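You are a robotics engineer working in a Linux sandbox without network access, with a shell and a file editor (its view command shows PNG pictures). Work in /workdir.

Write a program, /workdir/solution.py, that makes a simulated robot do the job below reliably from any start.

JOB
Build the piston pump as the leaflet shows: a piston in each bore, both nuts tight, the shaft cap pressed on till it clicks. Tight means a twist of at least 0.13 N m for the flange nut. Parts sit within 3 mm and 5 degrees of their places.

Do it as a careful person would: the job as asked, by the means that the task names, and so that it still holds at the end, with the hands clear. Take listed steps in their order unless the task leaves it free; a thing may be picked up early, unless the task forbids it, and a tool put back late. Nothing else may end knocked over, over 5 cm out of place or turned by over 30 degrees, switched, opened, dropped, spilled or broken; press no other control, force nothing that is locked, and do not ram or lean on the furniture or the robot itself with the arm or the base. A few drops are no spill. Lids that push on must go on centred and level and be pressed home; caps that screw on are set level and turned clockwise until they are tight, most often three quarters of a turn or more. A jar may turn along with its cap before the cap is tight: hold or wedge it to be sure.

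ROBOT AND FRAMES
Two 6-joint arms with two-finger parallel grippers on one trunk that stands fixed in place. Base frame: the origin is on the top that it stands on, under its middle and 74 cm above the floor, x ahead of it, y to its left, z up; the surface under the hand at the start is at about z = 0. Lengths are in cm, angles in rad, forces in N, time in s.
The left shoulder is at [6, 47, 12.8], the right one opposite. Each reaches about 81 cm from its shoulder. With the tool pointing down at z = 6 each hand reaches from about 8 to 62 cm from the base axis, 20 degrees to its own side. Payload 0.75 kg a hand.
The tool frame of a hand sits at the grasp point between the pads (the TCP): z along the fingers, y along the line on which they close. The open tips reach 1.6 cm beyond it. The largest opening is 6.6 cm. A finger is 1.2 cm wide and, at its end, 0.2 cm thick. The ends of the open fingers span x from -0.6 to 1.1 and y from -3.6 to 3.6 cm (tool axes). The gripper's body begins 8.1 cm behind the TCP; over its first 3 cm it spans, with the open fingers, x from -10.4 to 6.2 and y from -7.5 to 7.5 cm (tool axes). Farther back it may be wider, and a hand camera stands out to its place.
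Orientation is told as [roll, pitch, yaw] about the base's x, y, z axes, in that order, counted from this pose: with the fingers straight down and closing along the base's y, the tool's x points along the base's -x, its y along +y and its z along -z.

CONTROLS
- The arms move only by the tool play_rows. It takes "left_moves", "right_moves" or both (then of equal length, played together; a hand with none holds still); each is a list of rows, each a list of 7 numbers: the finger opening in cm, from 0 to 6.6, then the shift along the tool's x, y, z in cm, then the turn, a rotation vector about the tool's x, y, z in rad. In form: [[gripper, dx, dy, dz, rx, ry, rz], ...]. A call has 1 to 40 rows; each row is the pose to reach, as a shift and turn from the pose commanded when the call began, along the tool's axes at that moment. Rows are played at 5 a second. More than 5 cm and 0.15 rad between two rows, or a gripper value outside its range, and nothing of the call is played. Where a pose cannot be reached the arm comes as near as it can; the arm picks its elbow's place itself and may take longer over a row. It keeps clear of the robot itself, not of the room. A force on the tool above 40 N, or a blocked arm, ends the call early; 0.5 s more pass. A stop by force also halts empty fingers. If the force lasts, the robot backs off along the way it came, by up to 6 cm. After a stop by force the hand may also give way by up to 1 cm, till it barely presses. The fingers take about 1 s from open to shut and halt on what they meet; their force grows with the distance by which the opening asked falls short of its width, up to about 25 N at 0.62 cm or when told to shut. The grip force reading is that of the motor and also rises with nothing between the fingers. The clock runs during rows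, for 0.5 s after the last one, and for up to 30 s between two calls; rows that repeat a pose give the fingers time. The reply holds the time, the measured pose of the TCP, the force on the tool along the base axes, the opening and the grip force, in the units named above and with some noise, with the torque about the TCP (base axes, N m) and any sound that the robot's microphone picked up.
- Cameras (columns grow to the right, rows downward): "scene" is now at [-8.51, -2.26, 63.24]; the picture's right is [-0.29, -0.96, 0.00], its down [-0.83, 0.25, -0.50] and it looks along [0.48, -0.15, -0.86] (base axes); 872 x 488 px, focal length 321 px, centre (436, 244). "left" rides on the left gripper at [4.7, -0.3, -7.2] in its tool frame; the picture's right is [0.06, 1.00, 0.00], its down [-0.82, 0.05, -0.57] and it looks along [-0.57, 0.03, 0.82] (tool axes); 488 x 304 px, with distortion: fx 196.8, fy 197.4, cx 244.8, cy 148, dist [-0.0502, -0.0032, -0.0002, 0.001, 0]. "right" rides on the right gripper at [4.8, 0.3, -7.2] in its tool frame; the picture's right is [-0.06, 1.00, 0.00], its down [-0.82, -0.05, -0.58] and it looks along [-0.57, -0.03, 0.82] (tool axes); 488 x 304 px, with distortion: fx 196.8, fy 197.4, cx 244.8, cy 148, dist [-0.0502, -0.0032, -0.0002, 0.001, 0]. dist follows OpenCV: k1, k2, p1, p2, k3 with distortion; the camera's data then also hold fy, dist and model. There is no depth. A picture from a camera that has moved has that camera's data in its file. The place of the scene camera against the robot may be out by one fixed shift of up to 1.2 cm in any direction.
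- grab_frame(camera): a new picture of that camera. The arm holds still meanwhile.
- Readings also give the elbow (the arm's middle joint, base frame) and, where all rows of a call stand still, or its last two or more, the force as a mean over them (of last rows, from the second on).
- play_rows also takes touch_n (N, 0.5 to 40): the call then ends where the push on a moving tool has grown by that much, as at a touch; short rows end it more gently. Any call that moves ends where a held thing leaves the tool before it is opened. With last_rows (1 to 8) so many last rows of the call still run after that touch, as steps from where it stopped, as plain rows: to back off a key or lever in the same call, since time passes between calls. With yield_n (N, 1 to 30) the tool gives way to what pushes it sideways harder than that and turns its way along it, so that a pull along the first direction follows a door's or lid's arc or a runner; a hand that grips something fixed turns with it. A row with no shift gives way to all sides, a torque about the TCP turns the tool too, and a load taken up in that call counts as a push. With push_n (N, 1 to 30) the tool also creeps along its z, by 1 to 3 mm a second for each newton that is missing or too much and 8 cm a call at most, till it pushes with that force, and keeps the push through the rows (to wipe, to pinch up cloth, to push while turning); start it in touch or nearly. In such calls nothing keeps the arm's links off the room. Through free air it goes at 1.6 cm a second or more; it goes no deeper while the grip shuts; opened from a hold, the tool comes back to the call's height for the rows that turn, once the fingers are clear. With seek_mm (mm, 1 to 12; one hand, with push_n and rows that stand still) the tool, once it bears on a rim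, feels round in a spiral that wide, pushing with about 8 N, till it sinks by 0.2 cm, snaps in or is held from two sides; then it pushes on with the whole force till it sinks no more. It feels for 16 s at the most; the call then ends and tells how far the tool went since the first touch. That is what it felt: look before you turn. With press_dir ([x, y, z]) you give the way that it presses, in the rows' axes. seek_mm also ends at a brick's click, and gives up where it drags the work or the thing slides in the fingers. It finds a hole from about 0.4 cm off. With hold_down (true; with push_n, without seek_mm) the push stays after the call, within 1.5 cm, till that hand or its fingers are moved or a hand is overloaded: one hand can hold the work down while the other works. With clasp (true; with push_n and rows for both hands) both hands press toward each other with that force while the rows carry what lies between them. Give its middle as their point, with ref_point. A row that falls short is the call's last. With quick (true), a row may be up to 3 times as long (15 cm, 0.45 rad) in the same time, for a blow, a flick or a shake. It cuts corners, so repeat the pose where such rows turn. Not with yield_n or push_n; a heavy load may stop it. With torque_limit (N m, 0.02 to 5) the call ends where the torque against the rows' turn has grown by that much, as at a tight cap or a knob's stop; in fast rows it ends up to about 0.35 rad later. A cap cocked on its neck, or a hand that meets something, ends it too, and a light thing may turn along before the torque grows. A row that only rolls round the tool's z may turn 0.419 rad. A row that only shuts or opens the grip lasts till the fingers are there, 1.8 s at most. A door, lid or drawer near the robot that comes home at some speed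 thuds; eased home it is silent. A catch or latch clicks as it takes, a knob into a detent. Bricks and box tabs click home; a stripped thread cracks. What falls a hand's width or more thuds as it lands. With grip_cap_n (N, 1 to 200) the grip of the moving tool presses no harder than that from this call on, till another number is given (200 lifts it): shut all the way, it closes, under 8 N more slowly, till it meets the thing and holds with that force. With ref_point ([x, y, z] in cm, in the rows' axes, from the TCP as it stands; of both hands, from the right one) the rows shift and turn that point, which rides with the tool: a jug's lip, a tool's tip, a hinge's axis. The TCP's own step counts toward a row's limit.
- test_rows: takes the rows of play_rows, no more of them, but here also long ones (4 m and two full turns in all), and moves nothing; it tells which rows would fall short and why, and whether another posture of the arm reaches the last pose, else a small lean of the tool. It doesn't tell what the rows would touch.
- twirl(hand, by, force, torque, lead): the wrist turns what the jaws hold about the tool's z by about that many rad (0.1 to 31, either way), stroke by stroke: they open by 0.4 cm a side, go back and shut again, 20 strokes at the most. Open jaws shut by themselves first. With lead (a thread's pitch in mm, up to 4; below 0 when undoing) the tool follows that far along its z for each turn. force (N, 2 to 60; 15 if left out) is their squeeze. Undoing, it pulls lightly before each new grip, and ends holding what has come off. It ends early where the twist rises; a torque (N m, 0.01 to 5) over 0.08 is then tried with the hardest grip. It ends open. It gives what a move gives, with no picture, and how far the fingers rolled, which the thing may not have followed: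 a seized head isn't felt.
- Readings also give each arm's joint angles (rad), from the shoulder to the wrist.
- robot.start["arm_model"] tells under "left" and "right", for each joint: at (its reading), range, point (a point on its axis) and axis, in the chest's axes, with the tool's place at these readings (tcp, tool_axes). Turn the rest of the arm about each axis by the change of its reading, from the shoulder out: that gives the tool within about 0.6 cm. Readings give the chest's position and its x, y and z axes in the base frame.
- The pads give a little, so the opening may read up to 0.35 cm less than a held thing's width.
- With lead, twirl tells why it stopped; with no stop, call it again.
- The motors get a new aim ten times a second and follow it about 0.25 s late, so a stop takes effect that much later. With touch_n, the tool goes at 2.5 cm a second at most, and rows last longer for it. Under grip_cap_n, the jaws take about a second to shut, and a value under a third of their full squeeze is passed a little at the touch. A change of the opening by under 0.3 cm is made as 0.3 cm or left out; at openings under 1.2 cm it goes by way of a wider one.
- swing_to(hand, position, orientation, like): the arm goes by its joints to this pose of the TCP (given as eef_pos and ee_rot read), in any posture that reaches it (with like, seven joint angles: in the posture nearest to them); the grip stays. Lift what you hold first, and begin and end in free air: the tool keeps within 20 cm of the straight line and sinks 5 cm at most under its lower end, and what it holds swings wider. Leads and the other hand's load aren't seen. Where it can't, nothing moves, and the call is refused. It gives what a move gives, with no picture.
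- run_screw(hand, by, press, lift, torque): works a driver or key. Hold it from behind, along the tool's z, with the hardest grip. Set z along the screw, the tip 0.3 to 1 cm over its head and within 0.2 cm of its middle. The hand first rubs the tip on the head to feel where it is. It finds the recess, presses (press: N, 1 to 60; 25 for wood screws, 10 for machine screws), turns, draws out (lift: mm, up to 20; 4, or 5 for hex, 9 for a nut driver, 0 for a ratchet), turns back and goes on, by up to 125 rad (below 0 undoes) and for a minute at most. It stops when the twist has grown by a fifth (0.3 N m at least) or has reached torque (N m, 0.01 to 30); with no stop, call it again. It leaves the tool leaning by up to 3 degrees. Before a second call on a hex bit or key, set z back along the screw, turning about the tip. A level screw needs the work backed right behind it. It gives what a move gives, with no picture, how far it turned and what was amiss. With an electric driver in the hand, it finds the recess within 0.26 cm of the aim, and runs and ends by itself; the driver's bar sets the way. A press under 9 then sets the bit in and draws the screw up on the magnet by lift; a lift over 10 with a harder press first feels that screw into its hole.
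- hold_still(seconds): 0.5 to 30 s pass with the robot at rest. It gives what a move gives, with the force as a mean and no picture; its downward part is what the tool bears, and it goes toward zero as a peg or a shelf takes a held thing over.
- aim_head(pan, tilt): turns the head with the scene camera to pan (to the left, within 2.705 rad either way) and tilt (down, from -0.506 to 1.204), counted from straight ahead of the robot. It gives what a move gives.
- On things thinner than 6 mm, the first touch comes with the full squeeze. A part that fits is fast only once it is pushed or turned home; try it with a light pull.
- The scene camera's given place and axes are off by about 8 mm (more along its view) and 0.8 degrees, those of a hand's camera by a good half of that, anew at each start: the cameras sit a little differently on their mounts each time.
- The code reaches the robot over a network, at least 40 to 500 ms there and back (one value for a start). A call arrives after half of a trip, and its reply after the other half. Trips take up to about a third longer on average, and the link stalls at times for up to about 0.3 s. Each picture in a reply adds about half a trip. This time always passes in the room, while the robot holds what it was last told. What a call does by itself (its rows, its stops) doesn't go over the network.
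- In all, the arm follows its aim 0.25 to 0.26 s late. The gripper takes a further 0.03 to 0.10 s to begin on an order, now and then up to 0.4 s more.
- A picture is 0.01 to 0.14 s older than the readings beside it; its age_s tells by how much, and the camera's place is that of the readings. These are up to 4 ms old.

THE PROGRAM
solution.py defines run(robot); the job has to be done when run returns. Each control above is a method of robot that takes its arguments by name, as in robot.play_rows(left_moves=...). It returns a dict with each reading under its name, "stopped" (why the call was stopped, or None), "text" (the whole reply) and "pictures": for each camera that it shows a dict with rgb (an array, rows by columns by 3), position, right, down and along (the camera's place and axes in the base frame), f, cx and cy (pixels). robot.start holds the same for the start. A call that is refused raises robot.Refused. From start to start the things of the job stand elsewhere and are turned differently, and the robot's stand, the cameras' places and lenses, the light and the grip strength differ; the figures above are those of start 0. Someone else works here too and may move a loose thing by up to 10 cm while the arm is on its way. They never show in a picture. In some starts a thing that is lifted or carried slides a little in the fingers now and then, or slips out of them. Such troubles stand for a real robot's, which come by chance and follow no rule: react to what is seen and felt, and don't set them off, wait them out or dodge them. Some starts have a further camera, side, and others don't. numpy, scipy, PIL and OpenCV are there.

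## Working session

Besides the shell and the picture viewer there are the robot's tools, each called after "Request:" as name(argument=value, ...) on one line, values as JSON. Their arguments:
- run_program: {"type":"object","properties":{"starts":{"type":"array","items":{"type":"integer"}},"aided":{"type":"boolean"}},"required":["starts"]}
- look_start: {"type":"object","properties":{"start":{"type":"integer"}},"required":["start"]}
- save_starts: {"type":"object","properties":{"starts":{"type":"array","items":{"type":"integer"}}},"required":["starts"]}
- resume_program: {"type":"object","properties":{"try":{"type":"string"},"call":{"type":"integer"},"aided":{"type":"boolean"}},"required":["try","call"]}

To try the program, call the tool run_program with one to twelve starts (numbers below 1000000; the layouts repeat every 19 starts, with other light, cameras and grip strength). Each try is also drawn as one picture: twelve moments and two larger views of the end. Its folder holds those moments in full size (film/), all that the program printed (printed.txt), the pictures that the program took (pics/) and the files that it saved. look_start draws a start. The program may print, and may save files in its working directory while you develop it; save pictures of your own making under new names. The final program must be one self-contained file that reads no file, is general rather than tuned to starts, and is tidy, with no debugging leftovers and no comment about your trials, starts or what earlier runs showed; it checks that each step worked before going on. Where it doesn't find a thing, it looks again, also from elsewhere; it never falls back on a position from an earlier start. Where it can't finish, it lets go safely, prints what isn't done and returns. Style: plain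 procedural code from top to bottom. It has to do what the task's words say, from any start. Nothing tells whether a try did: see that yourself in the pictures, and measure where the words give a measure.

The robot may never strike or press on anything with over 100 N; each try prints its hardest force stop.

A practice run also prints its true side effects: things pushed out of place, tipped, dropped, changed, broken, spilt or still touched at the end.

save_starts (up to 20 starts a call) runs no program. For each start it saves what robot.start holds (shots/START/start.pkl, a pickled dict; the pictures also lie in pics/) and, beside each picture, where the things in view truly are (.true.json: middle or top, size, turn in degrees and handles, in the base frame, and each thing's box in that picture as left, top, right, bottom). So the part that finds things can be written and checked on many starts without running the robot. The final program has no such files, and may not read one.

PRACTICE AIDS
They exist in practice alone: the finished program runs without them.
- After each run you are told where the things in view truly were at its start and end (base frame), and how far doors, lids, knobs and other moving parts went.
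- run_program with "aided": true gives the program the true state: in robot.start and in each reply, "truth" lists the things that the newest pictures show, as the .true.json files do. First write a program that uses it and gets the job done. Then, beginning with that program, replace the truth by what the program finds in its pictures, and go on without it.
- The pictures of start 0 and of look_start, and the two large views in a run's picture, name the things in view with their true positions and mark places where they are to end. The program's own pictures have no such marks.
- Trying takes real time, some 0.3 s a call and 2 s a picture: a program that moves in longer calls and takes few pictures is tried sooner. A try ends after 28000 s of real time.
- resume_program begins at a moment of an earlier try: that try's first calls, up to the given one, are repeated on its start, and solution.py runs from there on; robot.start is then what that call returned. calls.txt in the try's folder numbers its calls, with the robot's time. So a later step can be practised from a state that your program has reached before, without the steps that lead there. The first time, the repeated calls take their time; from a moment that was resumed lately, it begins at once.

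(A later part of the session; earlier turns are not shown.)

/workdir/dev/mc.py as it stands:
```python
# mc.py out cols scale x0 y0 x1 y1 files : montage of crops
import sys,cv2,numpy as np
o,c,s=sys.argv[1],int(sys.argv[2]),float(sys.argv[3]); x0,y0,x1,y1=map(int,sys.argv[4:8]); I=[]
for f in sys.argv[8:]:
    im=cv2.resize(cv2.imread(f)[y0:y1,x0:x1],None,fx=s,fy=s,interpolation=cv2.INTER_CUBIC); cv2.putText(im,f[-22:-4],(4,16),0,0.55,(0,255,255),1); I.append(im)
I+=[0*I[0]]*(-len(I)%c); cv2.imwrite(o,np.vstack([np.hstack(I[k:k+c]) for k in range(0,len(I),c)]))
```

Request:
resume_program(try="008_start0", call=166)

```text
start 0: the program ran to its end; ended at 353 s after 73 calls; force stops 0; side effects: none; picture: runs/038_start0/film.png
truly, at the start (base frame, cm): valve plate middle [43.1, 32.2, 2.7], turned -99.0 degrees; cylinder barrel middle [9.4, -13.6, 2.5], turned -91.0 degrees; guide collar middle [19.4, -20.8, 1.9], turned -91.0 degrees; retainer plate middle [41.8, 23.8, 2.6], turned -99.0 degrees; piston middle [5.6, 26.7, 3.6], turned -106.0 degrees; piston middle [4.5, 22.9, 3.6], turned -106.0 degrees; piston middle [3.4, 19.0, 3.6], turned -106.0 degrees; piston middle [2.3, 15.2, 3.6], turned -106.0 degrees; piston middle [8.9, 23.7, 3.6], turned -106.0 degrees; piston middle [7.8, 19.9, 3.6], turned -106.0 degrees; piston middle [6.7, 16.0, 3.6], turned -106.0 degrees; drive shaft middle [19.2, -31.8, 6.6], turned -91.0 degrees; thrust plate middle [40.5, 15.4, 2.7], turned -99.0 degrees; shaft bearing middle [19.1, -26.3, 1.8], turned -91.0 degrees; pump housing middle [31.3, -31.8, 4.9], turned -99.0 degrees; flange nut middle [14.6, -20.7, 1.9], turned -91.0 degrees
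truly, at the end (base frame, cm): valve plate middle [23.5, 0.0, 4.3], turned -88.0 degrees; cylinder barrel middle [23.5, 0.0, 7.1], turned -89.0 degrees; guide collar middle [23.5, 0.1, 9.3], turned -90.0 degrees; retainer plate middle [23.5, 0.0, 9.8], turned -141.0 degrees; piston middle [25.5, 0.5, 8.4], turned -80.0 degrees; piston middle [21.5, 0.5, 8.4], turned -81.0 degrees; piston middle [3.4, 19.0, 3.6], turned -106.0 degrees; piston middle [2.3, 15.2, 3.6], turned -106.0 degrees; piston middle [8.9, 23.7, 3.6], turned -106.0 degrees; piston middle [7.8, 19.9, 3.6], turned -106.0 degrees; piston middle [6.7, 16.0, 3.6], turned -106.0 degrees; drive shaft middle [19.2, -31.8, 6.6], turned -91.0 degrees; thrust plate middle [40.5, 15.4, 2.7], turned -99.0 degrees; shaft bearing middle [19.1, -26.3, 1.8], turned -91.0 degrees; pump housing middle [31.3, -31.8, 4.9], turned -99.0 degrees; flange nut middle [14.6, -20.7, 1.9], turned -91.0 degrees
5]
     creep [-0.3  0.1 -0.3]
  look 212
    fit retainer     0.83/0.51 [ 0.001  0.007  0.002  0.024  0.011 -0.004]
     tilt merit 0.83 [-0.005 -0.001 -0.036  0.006  0.026 -0.004]
     creep [-0.3  0.  -0.5]
  look 214
    fit retainer     0.83/0.51 [ 0.005 -0.002  0.031  0.032  0.024 -0.004]
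     tilt merit 0.83 [ 0.003 -0.003 -0.028  0.002  0.04  -0.004]
  grip 215 2.6 -> width 2.63 force 0.0 dq [ 0  1 -1  1  1  0] [-0.6, 2.8, 0.0]
  look 217
    fit base         0.70/0.60 [-0.035 -0.012 -0.013 -0.001  0.001 -0.002]
    fit piston 2     0.67/1.00 [-0.049 -0.119 -0.081 -0.044  0.025 -0.003]
    fit retainer     0.84/0.64 [-0.026  0.008 -0.002  0.002  0.002  0.   ]
    fit barrel       0.49/0.18 [-0.006  0.002  0.003  0.002  0.004 -0.001]
   rests at [-0.04  -0.123 -0.068 -0.043  0.024 -0.   ] {'base': np.True_, 'piston 2': np.True_, 'retainer': np.True_, 'barrel': np.True_}
== checkpoint piston 2 call 217 t 322.4 cpu 2
  travel 218 miss [-0.127 -0.109 -0.04 ] lead [  2  -6 -16   2   5   5] [-4.1, 9.7, -4.0]
    dive 219 [ 0.  -0.  -1.2] rot [-3. -2. -3.] n 3 trim [-1.  1.  0. -0.  4. -2.]
  look 220
    fit base         0.80/0.40 [ 0.011  0.023  0.013  0.001  0.    -0.001]
    fit retainer     0.85/0.74 [-0.002 -0.021  0.014  0.    -0.001  0.002]
    fit piston 1     0.62/0.83 [ 0.073  0.012 -0.087 -0.013  0.002 -0.011]
    fit piston 2     0.53/0.80 [-0.008 -0.012  0.023  0.002 -0.002 -0.002]
    dive 221 [ 0.1 -0.1 -0. ] rot [-1.  4. -1.] n 4 trim [-1.  1.  0. -1.  5. -1.]
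   PRESS 3.5 [ 0.3 -0.   4.5] [3.0, -10.6, 5.2]
  look 223
   PRESS 3.0 [ 1.5 -0.5  1.2] [1.9, -5.3, 13.3]
  look 225
   PRESS 2.5 [-1.6 -0.3  1.1] [1.5, -5.6, 13.5]
  look 227
   PRESS 2.0 [ 0.3 -0.5  3.4] [0.1, -3.4, 14.4]
  look 229
   PRESS 1.3 [ 0.9 -0.7  1.9] [1.1, -3.5, 13.4]
  look 231
   PRESS 0.6 [-0.2 -0.6  1.1] [1.9, -2.8, 12.4]
  look 233
   PRESS 0 [ 0.  -0.4  3.4] [0.5, -3.2, 14.7]
  look 235
   PRESS 0 [-0.4 -0.   2.3] [0.1, -2.3, 11.2]
  look 237
  look 239
    fit base         0.78/0.38 [ 0.005  0.018 -0.006  0.002  0.001 -0.   ]
    fit retainer     0.82/0.73 [-0.042  0.032 -0.008 -0.     0.001  0.004]
    fit piston 1     0.69/0.45 [-0.084 -0.034  0.037  0.004 -0.01  -0.007]
    fit piston 2     0.68/0.47 [-0.022 -0.051  0.05   0.002  0.     0.009]
    piston 1 [ 2.027 -0.024  1.186  0.004 -0.008  0.   ]
    piston 2 [-1.904  0.883  1.198  0.002 -0.     0.   ]
    retainer [-0.022  0.063  4.965 -0.007 -0.032 -2.684]
== checkpoint pressed 2 call 239 t 352.3 cpu 3
```

```bash
cd /workdir/runs/038_start0; grep -E "creep|tilt|rests|PRESS|MOVE|^    (piston|retainer)|Error|STOP" printed.txt | cut -c1-130; python3 ../../dev/mc.py /tmp/a.png 5 1.1 370 120 710 450 $(ls o*.jpg | tail -10)
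```

```text
MOVE piston 1 left cost 0.19 tilt 0.00
     creep [ 0.9 -0.   3.5]
     creep [ 0.4 -0.3  1.3]
     tilt merit 0.88 [-0.009 -0.007  0.005 -0.016  0.007  0.002]
     creep [ 0.1 -0.3  0.8]
     tilt merit 0.86 [ 0.006 -0.013  0.016 -0.019  0.001  0.   ]
     creep [-0.  -0.6  0.1]
     tilt merit 0.86 [ 0.003  0.004  0.019 -0.026  0.006  0.005]
     creep [-0.1 -0.5 -0.1]
     tilt merit 0.86 [-0.022  0.017  0.017 -0.021  0.038  0.005]
   rests at [-0.08  -0.055 -0.053  0.051  0.026 -0.   ] {'base': np.True_, 'piston 1': np.True_, 'retainer': np.True_, 'barrel': n
MOVE piston 2 left cost 0.01 tilt 0.00
     creep [0.5 0.4 3.3]
     creep [-0.1  0.2  1.7]
     creep [-0.3  0.2  1. ]
     tilt merit 0.82 [-0.031 -0.011 -0.013  0.016  0.02  -0.002]
     creep [-0.6  0.   0.4]
     tilt merit 0.82 [-0.035 -0.01  -0.014  0.018  0.022 -0.   ]
     creep [-0.6  0.  -0. ]
     tilt merit 0.81 [-0.014 -0.002 -0.032  0.01   0.021 -0.005]
     creep [-0.3  0.1 -0.3]
     tilt merit 0.83 [-0.005 -0.001 -0.036  0.006  0.026 -0.004]
     creep [-0.3  0.  -0.5]
     tilt merit 0.83 [ 0.003 -0.003 -0.028  0.002  0.04  -0.004]
   rests at [-0.04  -0.123 -0.068 -0.043  0.024 -0.   ] {'base': np.True_, 'piston 2': np.True_, 'retainer': np.True_, 'barrel': n
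   PRESS 3.5 [ 0.3 -0.   4.5] [3.0, -10.6, 5.2]
   PRESS 3.0 [ 1.5 -0.5  1.2] [1.9, -5.3, 13.3]
   PRESS 2.5 [-1.6 -0.3  1.1] [1.5, -5.6, 13.5]
   PRESS 2.0 [ 0.3 -0.5  3.4] [0.1, -3.4, 14.4]
   PRESS 1.3 [ 0.9 -0.7  1.9] [1.1, -3.5, 13.4]
   PRESS 0.6 [-0.2 -0.6  1.1] [1.9, -2.8, 12.4]
   PRESS 0 [ 0.  -0.4  3.4] [0.5, -3.2, 14.7]
   PRESS 0 [-0.4 -0.   2.3] [0.1, -2.3, 11.2]
    piston 1 [ 2.027 -0.024  1.186  0.004 -0.008  0.   ]
    piston 2 [-1.904  0.883  1.198  0.002 -0.     0.   ]
    retainer [-0.022  0.063  4.965 -0.007 -0.032 -2.684]
```

View /tmp/a.png

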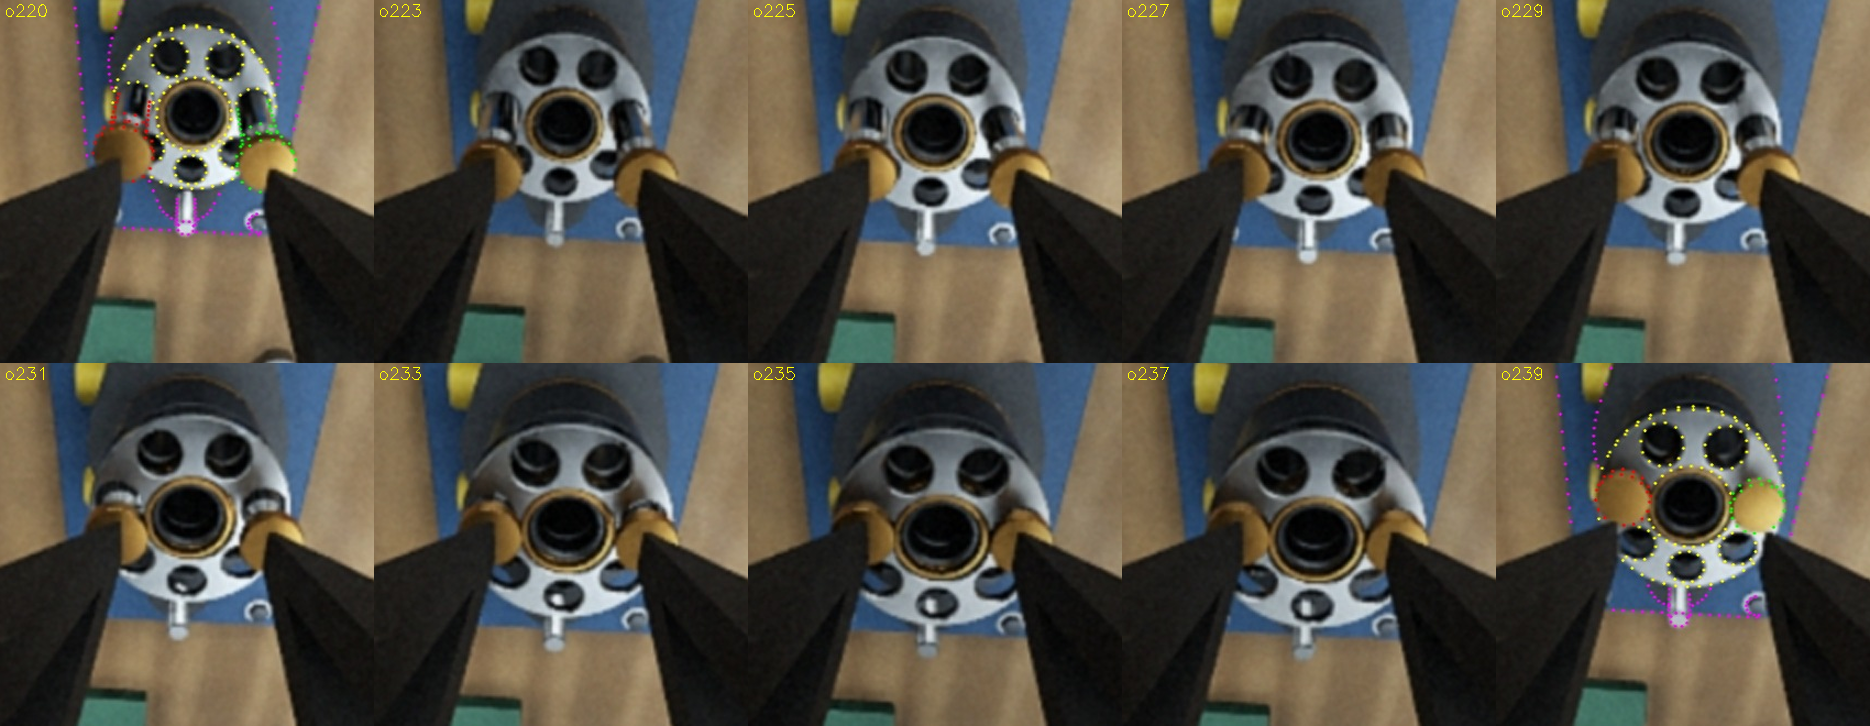

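```bash
cd /workdir/dev; ls; wc -l src/*.py; cat src/a_geometry.py
```

```text
V0.pkl
V1.pkl
V2.pkl
V3.pkl
crop.py
f1.py
f2.py
harness.py
kin.py
lib.py
mc.py
mk.sh
mont.py
o1.py
o2.py
o3.py
o4.py
o5.py
o6.py
o7.py
off.py
p.json
p1.py
p10.py
p11.py
p12.py
p13.py
p14.py
p15.py
p16.py
p17.py
p18.py
p19.py
p2.py
p20.py
p3.py
p4.py
p5.py
p6.py
p7.py
p8.py
p9.py
r1.py
r2.py
r3.py
r4.py
r5.py
r6.py
r7.py
replay.py
res.py
src
src_v1
src_v2
t1.py
t10.py
t11.py
t2.py
t20.py
t3.py
t4.py
t5.py
t6.py
x1.py
x2.py
x3.py
x4.py
xlib.py
  192 src/a_geometry.py
  276 src/b_arm.py
  203 src/c_vision.py
  177 src/d_find.py
  194 src/e_plan.py
   30 src/f_search.py
  216 src/g_work.py
 1288 total
"""Assembles the piston pump with two arms and their hand cameras.

Every thing has an edge model. Fitting these models to the pictures feeds one Kalman filter, which holds the poses
of the things together with the errors of the arms and cameras. Lengths are in cm, angles in rad.
"""
import cv2
import numpy as np
from scipy.spatial.transform import Rotation

HANDS = ('left', 'right')
ARMS = {}
BODIES = {}
STATE = {}
TURN = 2 * np.pi
inv = np.linalg.inv
norm = np.linalg.norm


# ---------------------------------------------------------------- poses

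def frame(position=(0, 0, 0), rotation=(0, 0, 0)):
    pose = np.eye(4)
    pose[:3, :3] = cv2.Rodrigues(np.array(rotation, float))[0]
    pose[:3, 3] = position
    return pose


def upright(x=0.0, y=0.0, z=0.0, yaw=0.0):
    return frame((x, y, z), (0, 0, yaw))


def raised(pose, height):
    return upright(z=height) @ pose


def twist(pose):
    return np.r_[pose[:3, 3], Rotation.from_matrix(pose[:3, :3]).as_rotvec()]


def adjoint(pose):
    turn = pose[:3, :3]
    return np.block([[turn, np.cross(pose[:3, 3], turn.T).T], [np.zeros((3, 3)), turn]])


def moved(pose, points):
    return points @ pose[:3, :3].T + pose[:3, 3]


def yaw_of(pose):
    return np.arctan2(pose[1, 0], pose[0, 0])


def lean_of(pose):
    return np.arccos(np.clip(pose[2, 2], -1, 1))


def wrapped(angle, period=TURN):
    return (angle + period / 2) % period - period / 2


def polar(radius, angle):
    return radius * np.cos(angle), radius * np.sin(angle)


# ---------------------------------------------------------------- shapes
# A shape is a list of pieces: ('edge', points with tangents), ('wall', an upright cylinder whose outline depends
# on the view) and ('solid', the faces of a convex volume, which hides edges and is kept clear of).

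FACES = 22


def ring(radius, z, x=0.0, y=0.0, start=0.0, end=TURN):
    count = int(np.clip(radius * (end - start) / 0.3, 6, 44))
    angle = start + (end - start) * (np.arange(count) + 0.5) / count
    cos, sin = np.cos(angle), np.sin(angle)
    return [('edge', np.c_[x + radius * cos, y + radius * sin, z + 0 * cos, -sin, cos, 0 * cos])]


def line(first, last, spacing=0.6):
    first, span = np.array(first, float), np.subtract(last, first)
    count = int(np.clip(norm(span) / spacing, 3, 28))
    share = (np.arange(count)[:, None] + 0.5) / count
    return [('edge', np.c_[first + share * span, np.tile(span / norm(span), (count, 1))])]


def outline(corners, z):
    return [piece for k in range(len(corners)) for piece in line((*corners[k - 1], z), (*corners[k], z))]


def solid(faces):
    faces = np.array(faces, float)
    return [('solid', np.resize(faces / norm(faces[:, :3], axis=1, keepdims=True), (FACES, 4)))]


def prism(angles, reaches, bottom, top, x=0.0, y=0.0):
    cos, sin = np.cos(angles), np.sin(angles)
    return solid([*np.c_[cos, sin, 0 * cos, reaches + x * cos + y * sin], (0, 0, 1, top), (0, 0, -1, -bottom)])


def cuboid(length, width, bottom, top, x=0.0, y=0.0):
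    return prism(np.arange(4) * TURN / 4, np.array([length, width, length, width]) / 2, bottom, top, x, y)


def block(length, width, bottom, top, x=0.0, y=0.0):
    corners = [(x + a * length / 2, y + b * width / 2) for a, b in ((-1, -1), (1, -1), (1, 1), (-1, 1))]
    return outline(corners, top) + cuboid(length, width, bottom, top, x, y)


def rod(radius, bottom, top, x=0.0, y=0.0):
    return [('wall', (x, y, radius, bottom, top))] + prism(np.arange(20) * TURN / 20, radius * 0.99, bottom, top, x, y)


def disc(radius, bottom, top, x=0.0, y=0.0):
    return rod(radius, bottom, top, x, y) + ring(radius, top, x, y) + ring(radius, bottom, x, y)


def seven_holes(radius, z):
    return [piece for k in range(7) for piece in ring(radius, z, *polar(BORE_CIRCLE, k * TURN / 7))]


def flange(bottom, top):
    bend = np.arccos((4.0 - 1.6) / STUD)
    pieces = []
    for z in (bottom, top):
        for side, base in ((1, 0.0), (-1, np.pi)):
            pieces += ring(1.6, z, side * STUD, 0, base - bend, base + bend)
            pieces += ring(4.0, z, 0, 0, base + bend, base + np.pi - bend)
            for flank in (base + bend, base - bend):
                x, y = polar(1.6, flank)
                pieces += line((*polar(4.0, flank), z), (side * STUD + x, y, z))
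    half = np.array([-bend, -0.8, -0.4, 0, 0.4, 0.8, bend, 1.45, 1.69])
    angles = np.r_[half, half + np.pi]
    return pieces + prism(angles, np.maximum(4.0, STUD * np.abs(np.cos(angles)) + 1.6) - 0.03, bottom, top)


def fingers(opening):
    pieces = []
    for side in (1, -1):
        y = opening / 2
        pieces += line((0.915, side * (y + 0.299), 1.4), (1.505, side * (y + 1.616), -1.6), 0.22)
        pieces += line((0.0, side * (y - 0.009), 1.628), (0.75, side * (y + 0.007), 1.66), 0.15)
        pieces += line((-0.195, side * (y + 0.019), 1.4), (-2.318, side * (y + 0.605), -4.4), 0.22)
        pieces += solid([(0, 0, 1, 1.6), (0, 0, -1, 7.0), (1, 0, 0.197, 1.17), (-1, 0, 0.366, 0.69),
                         (0, -side, -0.101, -y - 0.18), (0, side, 0.439, y + 0.89)])
        pieces += cuboid(2.6, 2.5, -7.0, -2.6, 1.3, side * (y + 1.7))
    return pieces


STUD = 6.8
BORE_CIRCLE = 2.1
PISTON_SOCKETS = [(-6, -2), (-2, -2), (2, -2), (6, -2), (-4, 2), (0, 2), (4, 2)]
SHAPES = {
    'base': block(22, 12, 0, 1.2) + flange(1.2, 4.0) + rod(0.79, 4.0, 5.5) + ring(0.66, 5.6)
    + [piece for x in (-1, 1) for piece in rod(0.49, 4.0, 6.9, x * STUD) + ring(0.41, 7.0, x * STUD)
       + cuboid(1.5, 2.0, 1.2, 2.8, x * 2.1, -4.2) + ring(0.75, 1.3, x * 10, 5) + ring(0.75, 1.3, x * 10, -5)],
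    'plate rack': block(25, 8, 0, 1.2),
    'piston rack': block(17, 8.4, 0, 1.2) + [piece for at in PISTON_SOCKETS for piece in block(2.4, 2.4, 1.2, 3, *at)],
    'shaft rack': block(16, 9, 0, 1.2) + block(3.2, 3.2, 1.2, 4, 5.5, 2.2),
    'valve plate': disc(2.88, 0, 0.6) + ring(0.91, 0.6)
    + [piece for r in (1.83, 2.36) for a in (0, np.pi) for piece in ring(r, 0.6, start=a + 0.5, end=a + 2.6)],
    'barrel': disc(2.88, 0, 3.97) + rod(1.0, 4, 5) + ring(1.0, 5) + ring(0.87, 5) + seven_holes(0.6, 3.97),
    'collar': disc(1.49, 0, 0.9) + rod(1.25, 0.9, 1.4) + ring(1.25, 1.4) + ring(1.09, 1.4),
    'retainer': disc(2.88, 0, 0.4) + ring(1.325, 0.4) + seven_holes(0.61, 0.4),
    'piston': disc(0.79, 4.27, 4.7) + rod(0.52, 3.5, 4.27) + ring(0.48, 3.45) + disc(0.545, 0.03, 3.04),
    'shaft': rod(0.79, 0.1, 10.7) + ring(0.72, 10.78) + ring(0.75, 0.05),
    'thrust plate': disc(2.88, 0, 0.6) + ring(0.91, 0.6),
    'bearing': disc(1.74, 0, 1.1) + ring(0.87, 1.1) + ring(1.12, 1.1) + ring(1.43, 1.1),
    'housing': flange(0, 1.2) + disc(3.58, 1.2, 7.8) + disc(2.39, 7.8, 9.8) + ring(0.95, 9.8)
    + ring(0.54, 1.2, STUD) + ring(0.54, 1.2, -STUD),
    'nut': rod(1.09, 0, 0.2) + ring(1.09, 0.2) + ring(0.5, 1.4) + prism(np.arange(6) * TURN / 6 + TURN / 12, 0.84, 0, 1.4)
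    + outline([polar(0.98, k * TURN / 6) for k in range(6)], 1.4),
    'cap': disc(1.09, 0, 1.9),
    'leaflet': [piece for x in (-21, 21) for piece in line((x, 0, 0), (x, 15.3, 26.4), 1.5)]
    + line((-21, 0, 0.1), (21, 0, 0.1), 1.5) + line((-21, 15.3, 26.4), (21, 15.3, 26.4), 1.5)
    + solid([(1, 0, 0, 21), (-1, 0, 0, 21), (0, 0, -1, 0), (0, 0, 1, 26.5), (0, -26.4, 15.3, 0), (0, 26.5, 3.7, 511)]),
}
RACKS = {
    'plate rack': {'valve plate': (-8.5, 0, 2.4), 'retainer': (0, 0, 2.4), 'thrust plate': (8.5, 0, 2.4)},
    'piston rack': {f'piston {k + 1}': (*at, 1.2) for k, at in enumerate(PISTON_SOCKETS)},
    'shaft rack': {'collar': (-5.5, 2.2, 1.2), 'bearing': (0, 2.0, 1.2), 'shaft': (5.5, 2.2, 1.2),
                   'nut 1': (-5.5, -2.6, 1.2), 'nut 2': (-0.5, -2.6, 1.2), 'cap': (4.5, -2.8, 1.2)},
}


def kind_of(name):
    return name.rstrip(' 1234567')


def pieces_of(shape, kind):
    return [data for sort, data in shape if sort == kind]
```

```bash
cd /workdir/dev; cat src/b_arm.py
```

```text
# ---------------------------------------------------------------- arm geometry

LOWEST = np.array([-2.95, -1.70, 0.10, -2.95, 0.15, -2.92])
HIGHEST = np.array([2.95, 1.17, 3.00, 2.95, 2.15, 2.92])
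POINTING_DOWN = np.diag([-1.0, 1.0, -1.0, 1.0])


def about_y(angle):
    cos, sin = np.cos(angle), np.sin(angle)
    return np.array([[cos, 0, sin], [0, 1, 0], [-sin, 0, cos]])


def about_z(angle):
    cos, sin = np.cos(angle), np.sin(angle)
    return np.array([[cos, -sin, 0], [sin, cos, 0], [0, 0, 1]])


def links(hand, q):
    """The tool's pose at these joint angles, with a point on each joint's axis and the axes."""
    upper = about_z(q[0]) @ about_y(q[1])
    fore = upper @ about_y(q[2]) @ about_z(q[3])
    tool = np.eye(4)
    tool[:3, :3] = fore @ about_y(q[4]) @ about_z(q[5])
    shoulder = ARMS[hand]['shoulder']
    elbow = shoulder + upper @ (6, 0, 30)
    wrist = elbow + 30 * fore[:, 2]
    tool[:3, 3] = wrist + 20 * tool[:3, 2]
    return (tool, np.array([shoulder, shoulder, elbow, wrist, wrist, wrist]),
            np.array([(0, 0, 1), upper[:, 1], upper[:, 1], fore[:, 2], fore[:, 1], tool[:3, 2]]))


def joints_for(hand, tool):
    wrist = tool[:3, 3] - 20 * tool[:3, 2] - ARMS[hand]['shoulder']
    upper, crank = np.hypot(6, 30), np.arctan2(6, 30)
    bend = np.arccos(np.clip((wrist @ wrist - upper ** 2 - 900) / (60 * upper), -1, 1))
    waist = np.arctan2(wrist[1], wrist[0])
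    rise = np.arctan2(np.hypot(*wrist[:2]), wrist[2]) - np.arctan2(30 * np.sin(bend), upper + 30 * np.cos(bend))
    rest = (about_z(waist) @ about_y(rise + bend)).T @ tool[:3, :3]
    return np.array([waist, rise - crank, bend + crank, np.arctan2(rest[1, 2], rest[0, 2]),
                     np.arccos(np.clip(rest[2, 2], -1, 1)), np.arctan2(rest[2, 1], -rest[2, 0])])


def in_range(q, margin=0.0):
    return bool(np.all(q > LOWEST + margin) and np.all(q < HIGHEST - margin) and q[2] > 0.45 + margin)


def error_terms(q):
    """How the eight error parameters (six offsets, and the sag of shoulder and elbow) show in the joints."""
    terms = np.eye(6, 8)
    terms[2, 7] = np.sin(q[1] + q[2]) - 0.8
    terms[1, 6] = np.sin(q[1] + 0.2) + 0.6 * terms[2, 7] - 0.4
    return terms


def true_tool(hand, q):
    """Where the tool truly is when the motors read q."""
    arm = ARMS[hand]
    tool = links(hand, q + error_terms(q) @ arm['errors'][:8])[0]
    return frame(arm['errors'][8:11]) @ tool @ frame(arm['errors'][11:14], arm['errors'][14:])


def motor_angles(hand, tool):
    """What the motors must read for the tool to be truly at this pose."""
    errors = ARMS[hand]['errors']
    q = joints_for(hand, frame(-errors[8:11]) @ tool @ inv(frame(errors[11:14], errors[14:])))
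    return q - error_terms(q) @ errors[:8]


def tool_pose(position, heading, tilt=0.0):
    """The tool at a position, its camera looking along the heading, its fingers tilted that way from straight down."""
    return upright(*position, heading) @ frame(rotation=(0, -tilt, 0)) @ POINTING_DOWN


def bearing_from(hand, point):
    shoulder = ARMS[hand]['shoulder']
    return np.arctan2(point[1] - shoulder[1], point[0] - shoulder[0])


def range_from(hand, point):
    return norm(point[:2] - ARMS[hand]['shoulder'][:2])


# ---------------------------------------------------------------- the filter

SLOT = 6
DRIFT = np.array([0.06, 0.06, 0.06, 0.003, 0.003, 0.003])
ARM_DOUBT = np.r_[0.015, 0.015, 0.015, 0.03, 0.03, 0.03, 0.008, 0.008, 0.6, 0.6, 0.6, DRIFT]
MOUNT_DOUBT = (0.3, 0.3, 0.55, 0.006, 0.006, 0.006)
MOUNTS = {'left': frame((4.76, -0.28, -7.15), (-0.4898, -0.4619, 1.4594)),
          'right': frame((4.76, 0.29, -7.15), (-0.4686, -0.4981, 1.5740))}


def new_slot(size):
    used = len(STATE['cov'])
    STATE['cov'] = np.pad(STATE['cov'], (0, size))
    return slice(used, used + size)


def forget(slot, doubt):
    STATE['cov'][slot, :] = 0
    STATE['cov'][:, slot] = 0
    STATE['cov'][slot, slot] = np.diag(np.square(doubt))


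def loosen(name, doubt, about=np.eye(4)):
    """Adds doubt to a body's pose, given in a frame that is placed relative to the body."""
    slot, spread = BODIES[name]['slot'], adjoint(about) * doubt
    STATE['cov'][slot, slot] += spread @ spread.T


def place_body(name, parent, pose, doubt):
    """Enters a body, or enters it anew, at a pose relative to its parent: another body, a hand or the room (None)."""
    slot = BODIES[name]['slot'] if name in BODIES else STATE['spare'].pop() if STATE['spare'] else new_slot(SLOT)
    BODIES[name] = {'parent': parent, 'pose': pose, 'slot': slot}
    forget(slot, doubt)


def pose_of(name):
    if name is None:
        return np.eye(4)
    if name in ARMS:
        return true_tool(name, ARMS[name]['q'])
    return pose_of(BODIES[name]['parent']) @ BODIES[name]['pose']


def sensitivity(name):
    """How a body's pose in the room changes with the filter's state."""
    if name is None:
        return np.zeros((6, len(STATE['cov'])))
    if name in BODIES:
        result = sensitivity(BODIES[name]['parent'])
        result[:, BODIES[name]['slot']] += adjoint(pose_of(name))
        return result
    arm = ARMS[name]
    terms = error_terms(arm['q'])
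    _, points, axes = links(name, arm['q'] + terms @ arm['errors'][:8])
    result = sensitivity(None)
    result[:, arm['slot']] = np.c_[np.c_[np.cross(points, axes), axes].T @ terms, np.eye(6, 3), adjoint(pose_of(name))]
    return result


def relative(name, other):
    """A body's pose as seen from another, how that changes with the state, and its covariance."""
    pose = pose_of(name)
    change = adjoint(inv(pose)) @ (sensitivity(name) - sensitivity(other))
    return inv(pose_of(other)) @ pose, change, change @ STATE['cov'] @ change.T + 1e-9 * np.eye(6)


def take_in(name, other, pose, cov):
    """Updates the filter with a better pose and covariance of one body relative to another."""
    _, change, prior = relative(name, other)
    gain = STATE['cov'] @ change.T @ inv(prior)
    for _ in range(3):
        step = gain @ twist(inv(pose_of(name)) @ pose_of(other) @ pose)
        for arm in ARMS.values():
            arm['errors'] = arm['errors'] + step[arm['slot']]
        for body in BODIES.values():
            body['pose'] = body['pose'] @ frame(step[body['slot']][:3], step[body['slot']][3:])
    result = STATE['cov'] - gain @ (prior - cov) @ gain.T
    STATE['cov'] = (result + result.T) / 2


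def let_drift(hand, keep):
    """The part of an arm's error that its model does not explain fades and is renewed as the arm moves."""
    arm = ARMS[hand]
    slot = slice(arm['slot'].stop - SLOT, arm['slot'].stop)
    arm['errors'][-SLOT:] *= keep
    STATE['cov'][slot, :] *= keep
    STATE['cov'][:, slot] *= keep
    STATE['cov'][slot, slot] += np.diag((1 - keep ** 2) * DRIFT ** 2)


def read_tool(reply, hand):
    turn = Rotation.from_euler('xyz', reply[hand + '_ee_rot']).as_rotvec()
    return frame(reply[hand + '_eef_pos'], turn) @ POINTING_DOWN


def note(reply):
    for hand, arm in ARMS.items():
        q = joints_for(hand, read_tool(reply, hand))
        let_drift(hand, np.exp(-0.002 - norm(q - arm['q']) / 0.5))
        arm['q'], arm['width'] = q, reply[hand + '_width']
    return reply


def begin(robot):
    start = robot.start
    STATE.update(robot=robot, cov=np.zeros((0, 0)), spare=[])
    for hand in HANDS:
        arm = ARMS[hand] = {'shoulder': np.round(np.add(start['chest position'], start['arm_model'][hand]['point'][1]), 1),
                            'errors': np.zeros(len(ARM_DOUBT)), 'slot': new_slot(len(ARM_DOUBT)), 'trims': {},
                            'width': start[hand + '_width'], 'opening': OPEN, 'held': None}
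        tool = read_tool(start, hand)
        arm['q'] = arm['command'] = joints_for(hand, tool)
        arm['camera shift'] = start['pictures'][hand]['position'] - (tool @ MOUNTS[hand])[:3, 3]
        forget(arm['slot'], ARM_DOUBT)
        place_body(hand + ' camera', hand, MOUNTS[hand], MOUNT_DOUBT)
        place_body(hand + ' fingers', hand, np.eye(4), np.full(6, 1e-4))


# ---------------------------------------------------------------- moving

OPEN = 6.6
# How far a command has to lead its joint to lower or to raise the angle, and how that grows with the arm's reach.
LEAD = np.array([[-4, -32, -14, -4, -5, -4], [4, -2, 1, 4, 6, 4]]) / 1000
LEAD_PER_CM = np.array([[0, -0.85, 0, 0, 0, 0], [0, -0.4, 0, 0, 0, 0]]) / 1000
ROWS_PER_CALL = 28


def send(hand, commands, **options):
    """Plays joint commands as rows, with the opening last asked for."""
    arm = ARMS[hand]
    while True:
        batch, commands = commands[:ROWS_PER_CALL], commands[ROWS_PER_CALL:]
        back = inv(links(hand, arm['command'])[0])
        rows = [[float(arm['opening']), *twist(back @ links(hand, q)[0]).tolist()] for q in batch]
        reply = note(STATE['robot'].play_rows(**{hand + '_moves': rows}, **options))
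        arm['command'] = arm['q'] if reply['stopped'] else batch[-1]
        if reply['stopped'] or not len(commands):
            return reply


def leads(hand, q):
    """The leads that lower, hold and raise each joint's angle in this posture."""
    lower, higher = LEAD + LEAD_PER_CM * (range_from(hand, links(hand, q)[1][3]) - 35)
    return np.array([lower, (lower + higher) / 2, higher])


def follow(hand, path, trim=0.0, **options):
    """Runs through joint angles, with each command leading its joint by what friction takes in that direction."""
    rest, way, commands = ARMS[hand]['q'], np.ones(6, int), []
    for q in path:
        going = np.abs(q - rest) > 0.0008
        way, rest = np.where(going, 2 * (q > rest), way), np.where(going, q, rest)
        commands.append(q + leads(hand, q)[way, np.arange(6)] + trim)
    return send(hand, commands, **options)


def timed(hand, path, speed):
    """Resamples a dense joint path into rows of at most that many cm, easing in and out."""
    tools = [links(hand, q)[0] for q in path]
    steps = np.array([twist(inv(a) @ b) for a, b in zip(tools, tools[1:])])
    lengths = np.maximum(norm(steps[:, :3], axis=1) / speed, norm(steps[:, 3:], axis=1) / 0.095)
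    along = np.r_[0, np.cumsum(lengths + 1e-9)]
    count = int(np.ceil(along[-1] + min(1.4, along[-1] * 0.7)))
    pace = np.minimum(1, 0.45 * np.minimum(np.arange(count) + 1, np.arange(count, 0, -1)))
    marks = np.cumsum(pace) / pace.sum() * along[-1]
    return np.array([np.interp(marks, along, column) for column in np.transpose(path)]).T


def straight(hand, first, last):
    """Joint angles along a straight line between two true poses of the tool."""
    change = twist(inv(first) @ last)
    count = 2 + int(max(norm(change[:3]), norm(change[3:]) * 15))
    return [motor_angles(hand, first @ frame(change[:3] * k, change[3:] * k)) for k in np.linspace(0, 1, count)]


def slide(hand, tool, speed=2.0):
    return follow(hand, timed(hand, straight(hand, pose_of(hand), tool), speed))


def set_grip(hand, opening, **options):
    ARMS[hand]['opening'] = opening
    return send(hand, [ARMS[hand]['command']] * 3, **options)


def swing(hand, tool):
    """A move by the robot's own planner, after which the commanded pose is known exactly."""
    arm = ARMS[hand]
    q = motor_angles(hand, tool)
    goal = links(hand, q)[0] @ POINTING_DOWN
    note(STATE['robot'].swing_to(hand=hand, position=goal[:3, 3].tolist(),
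                                 orientation=Rotation.from_matrix(goal[:3, :3]).as_euler('xyz').tolist()))
    arm['command'] = q
```

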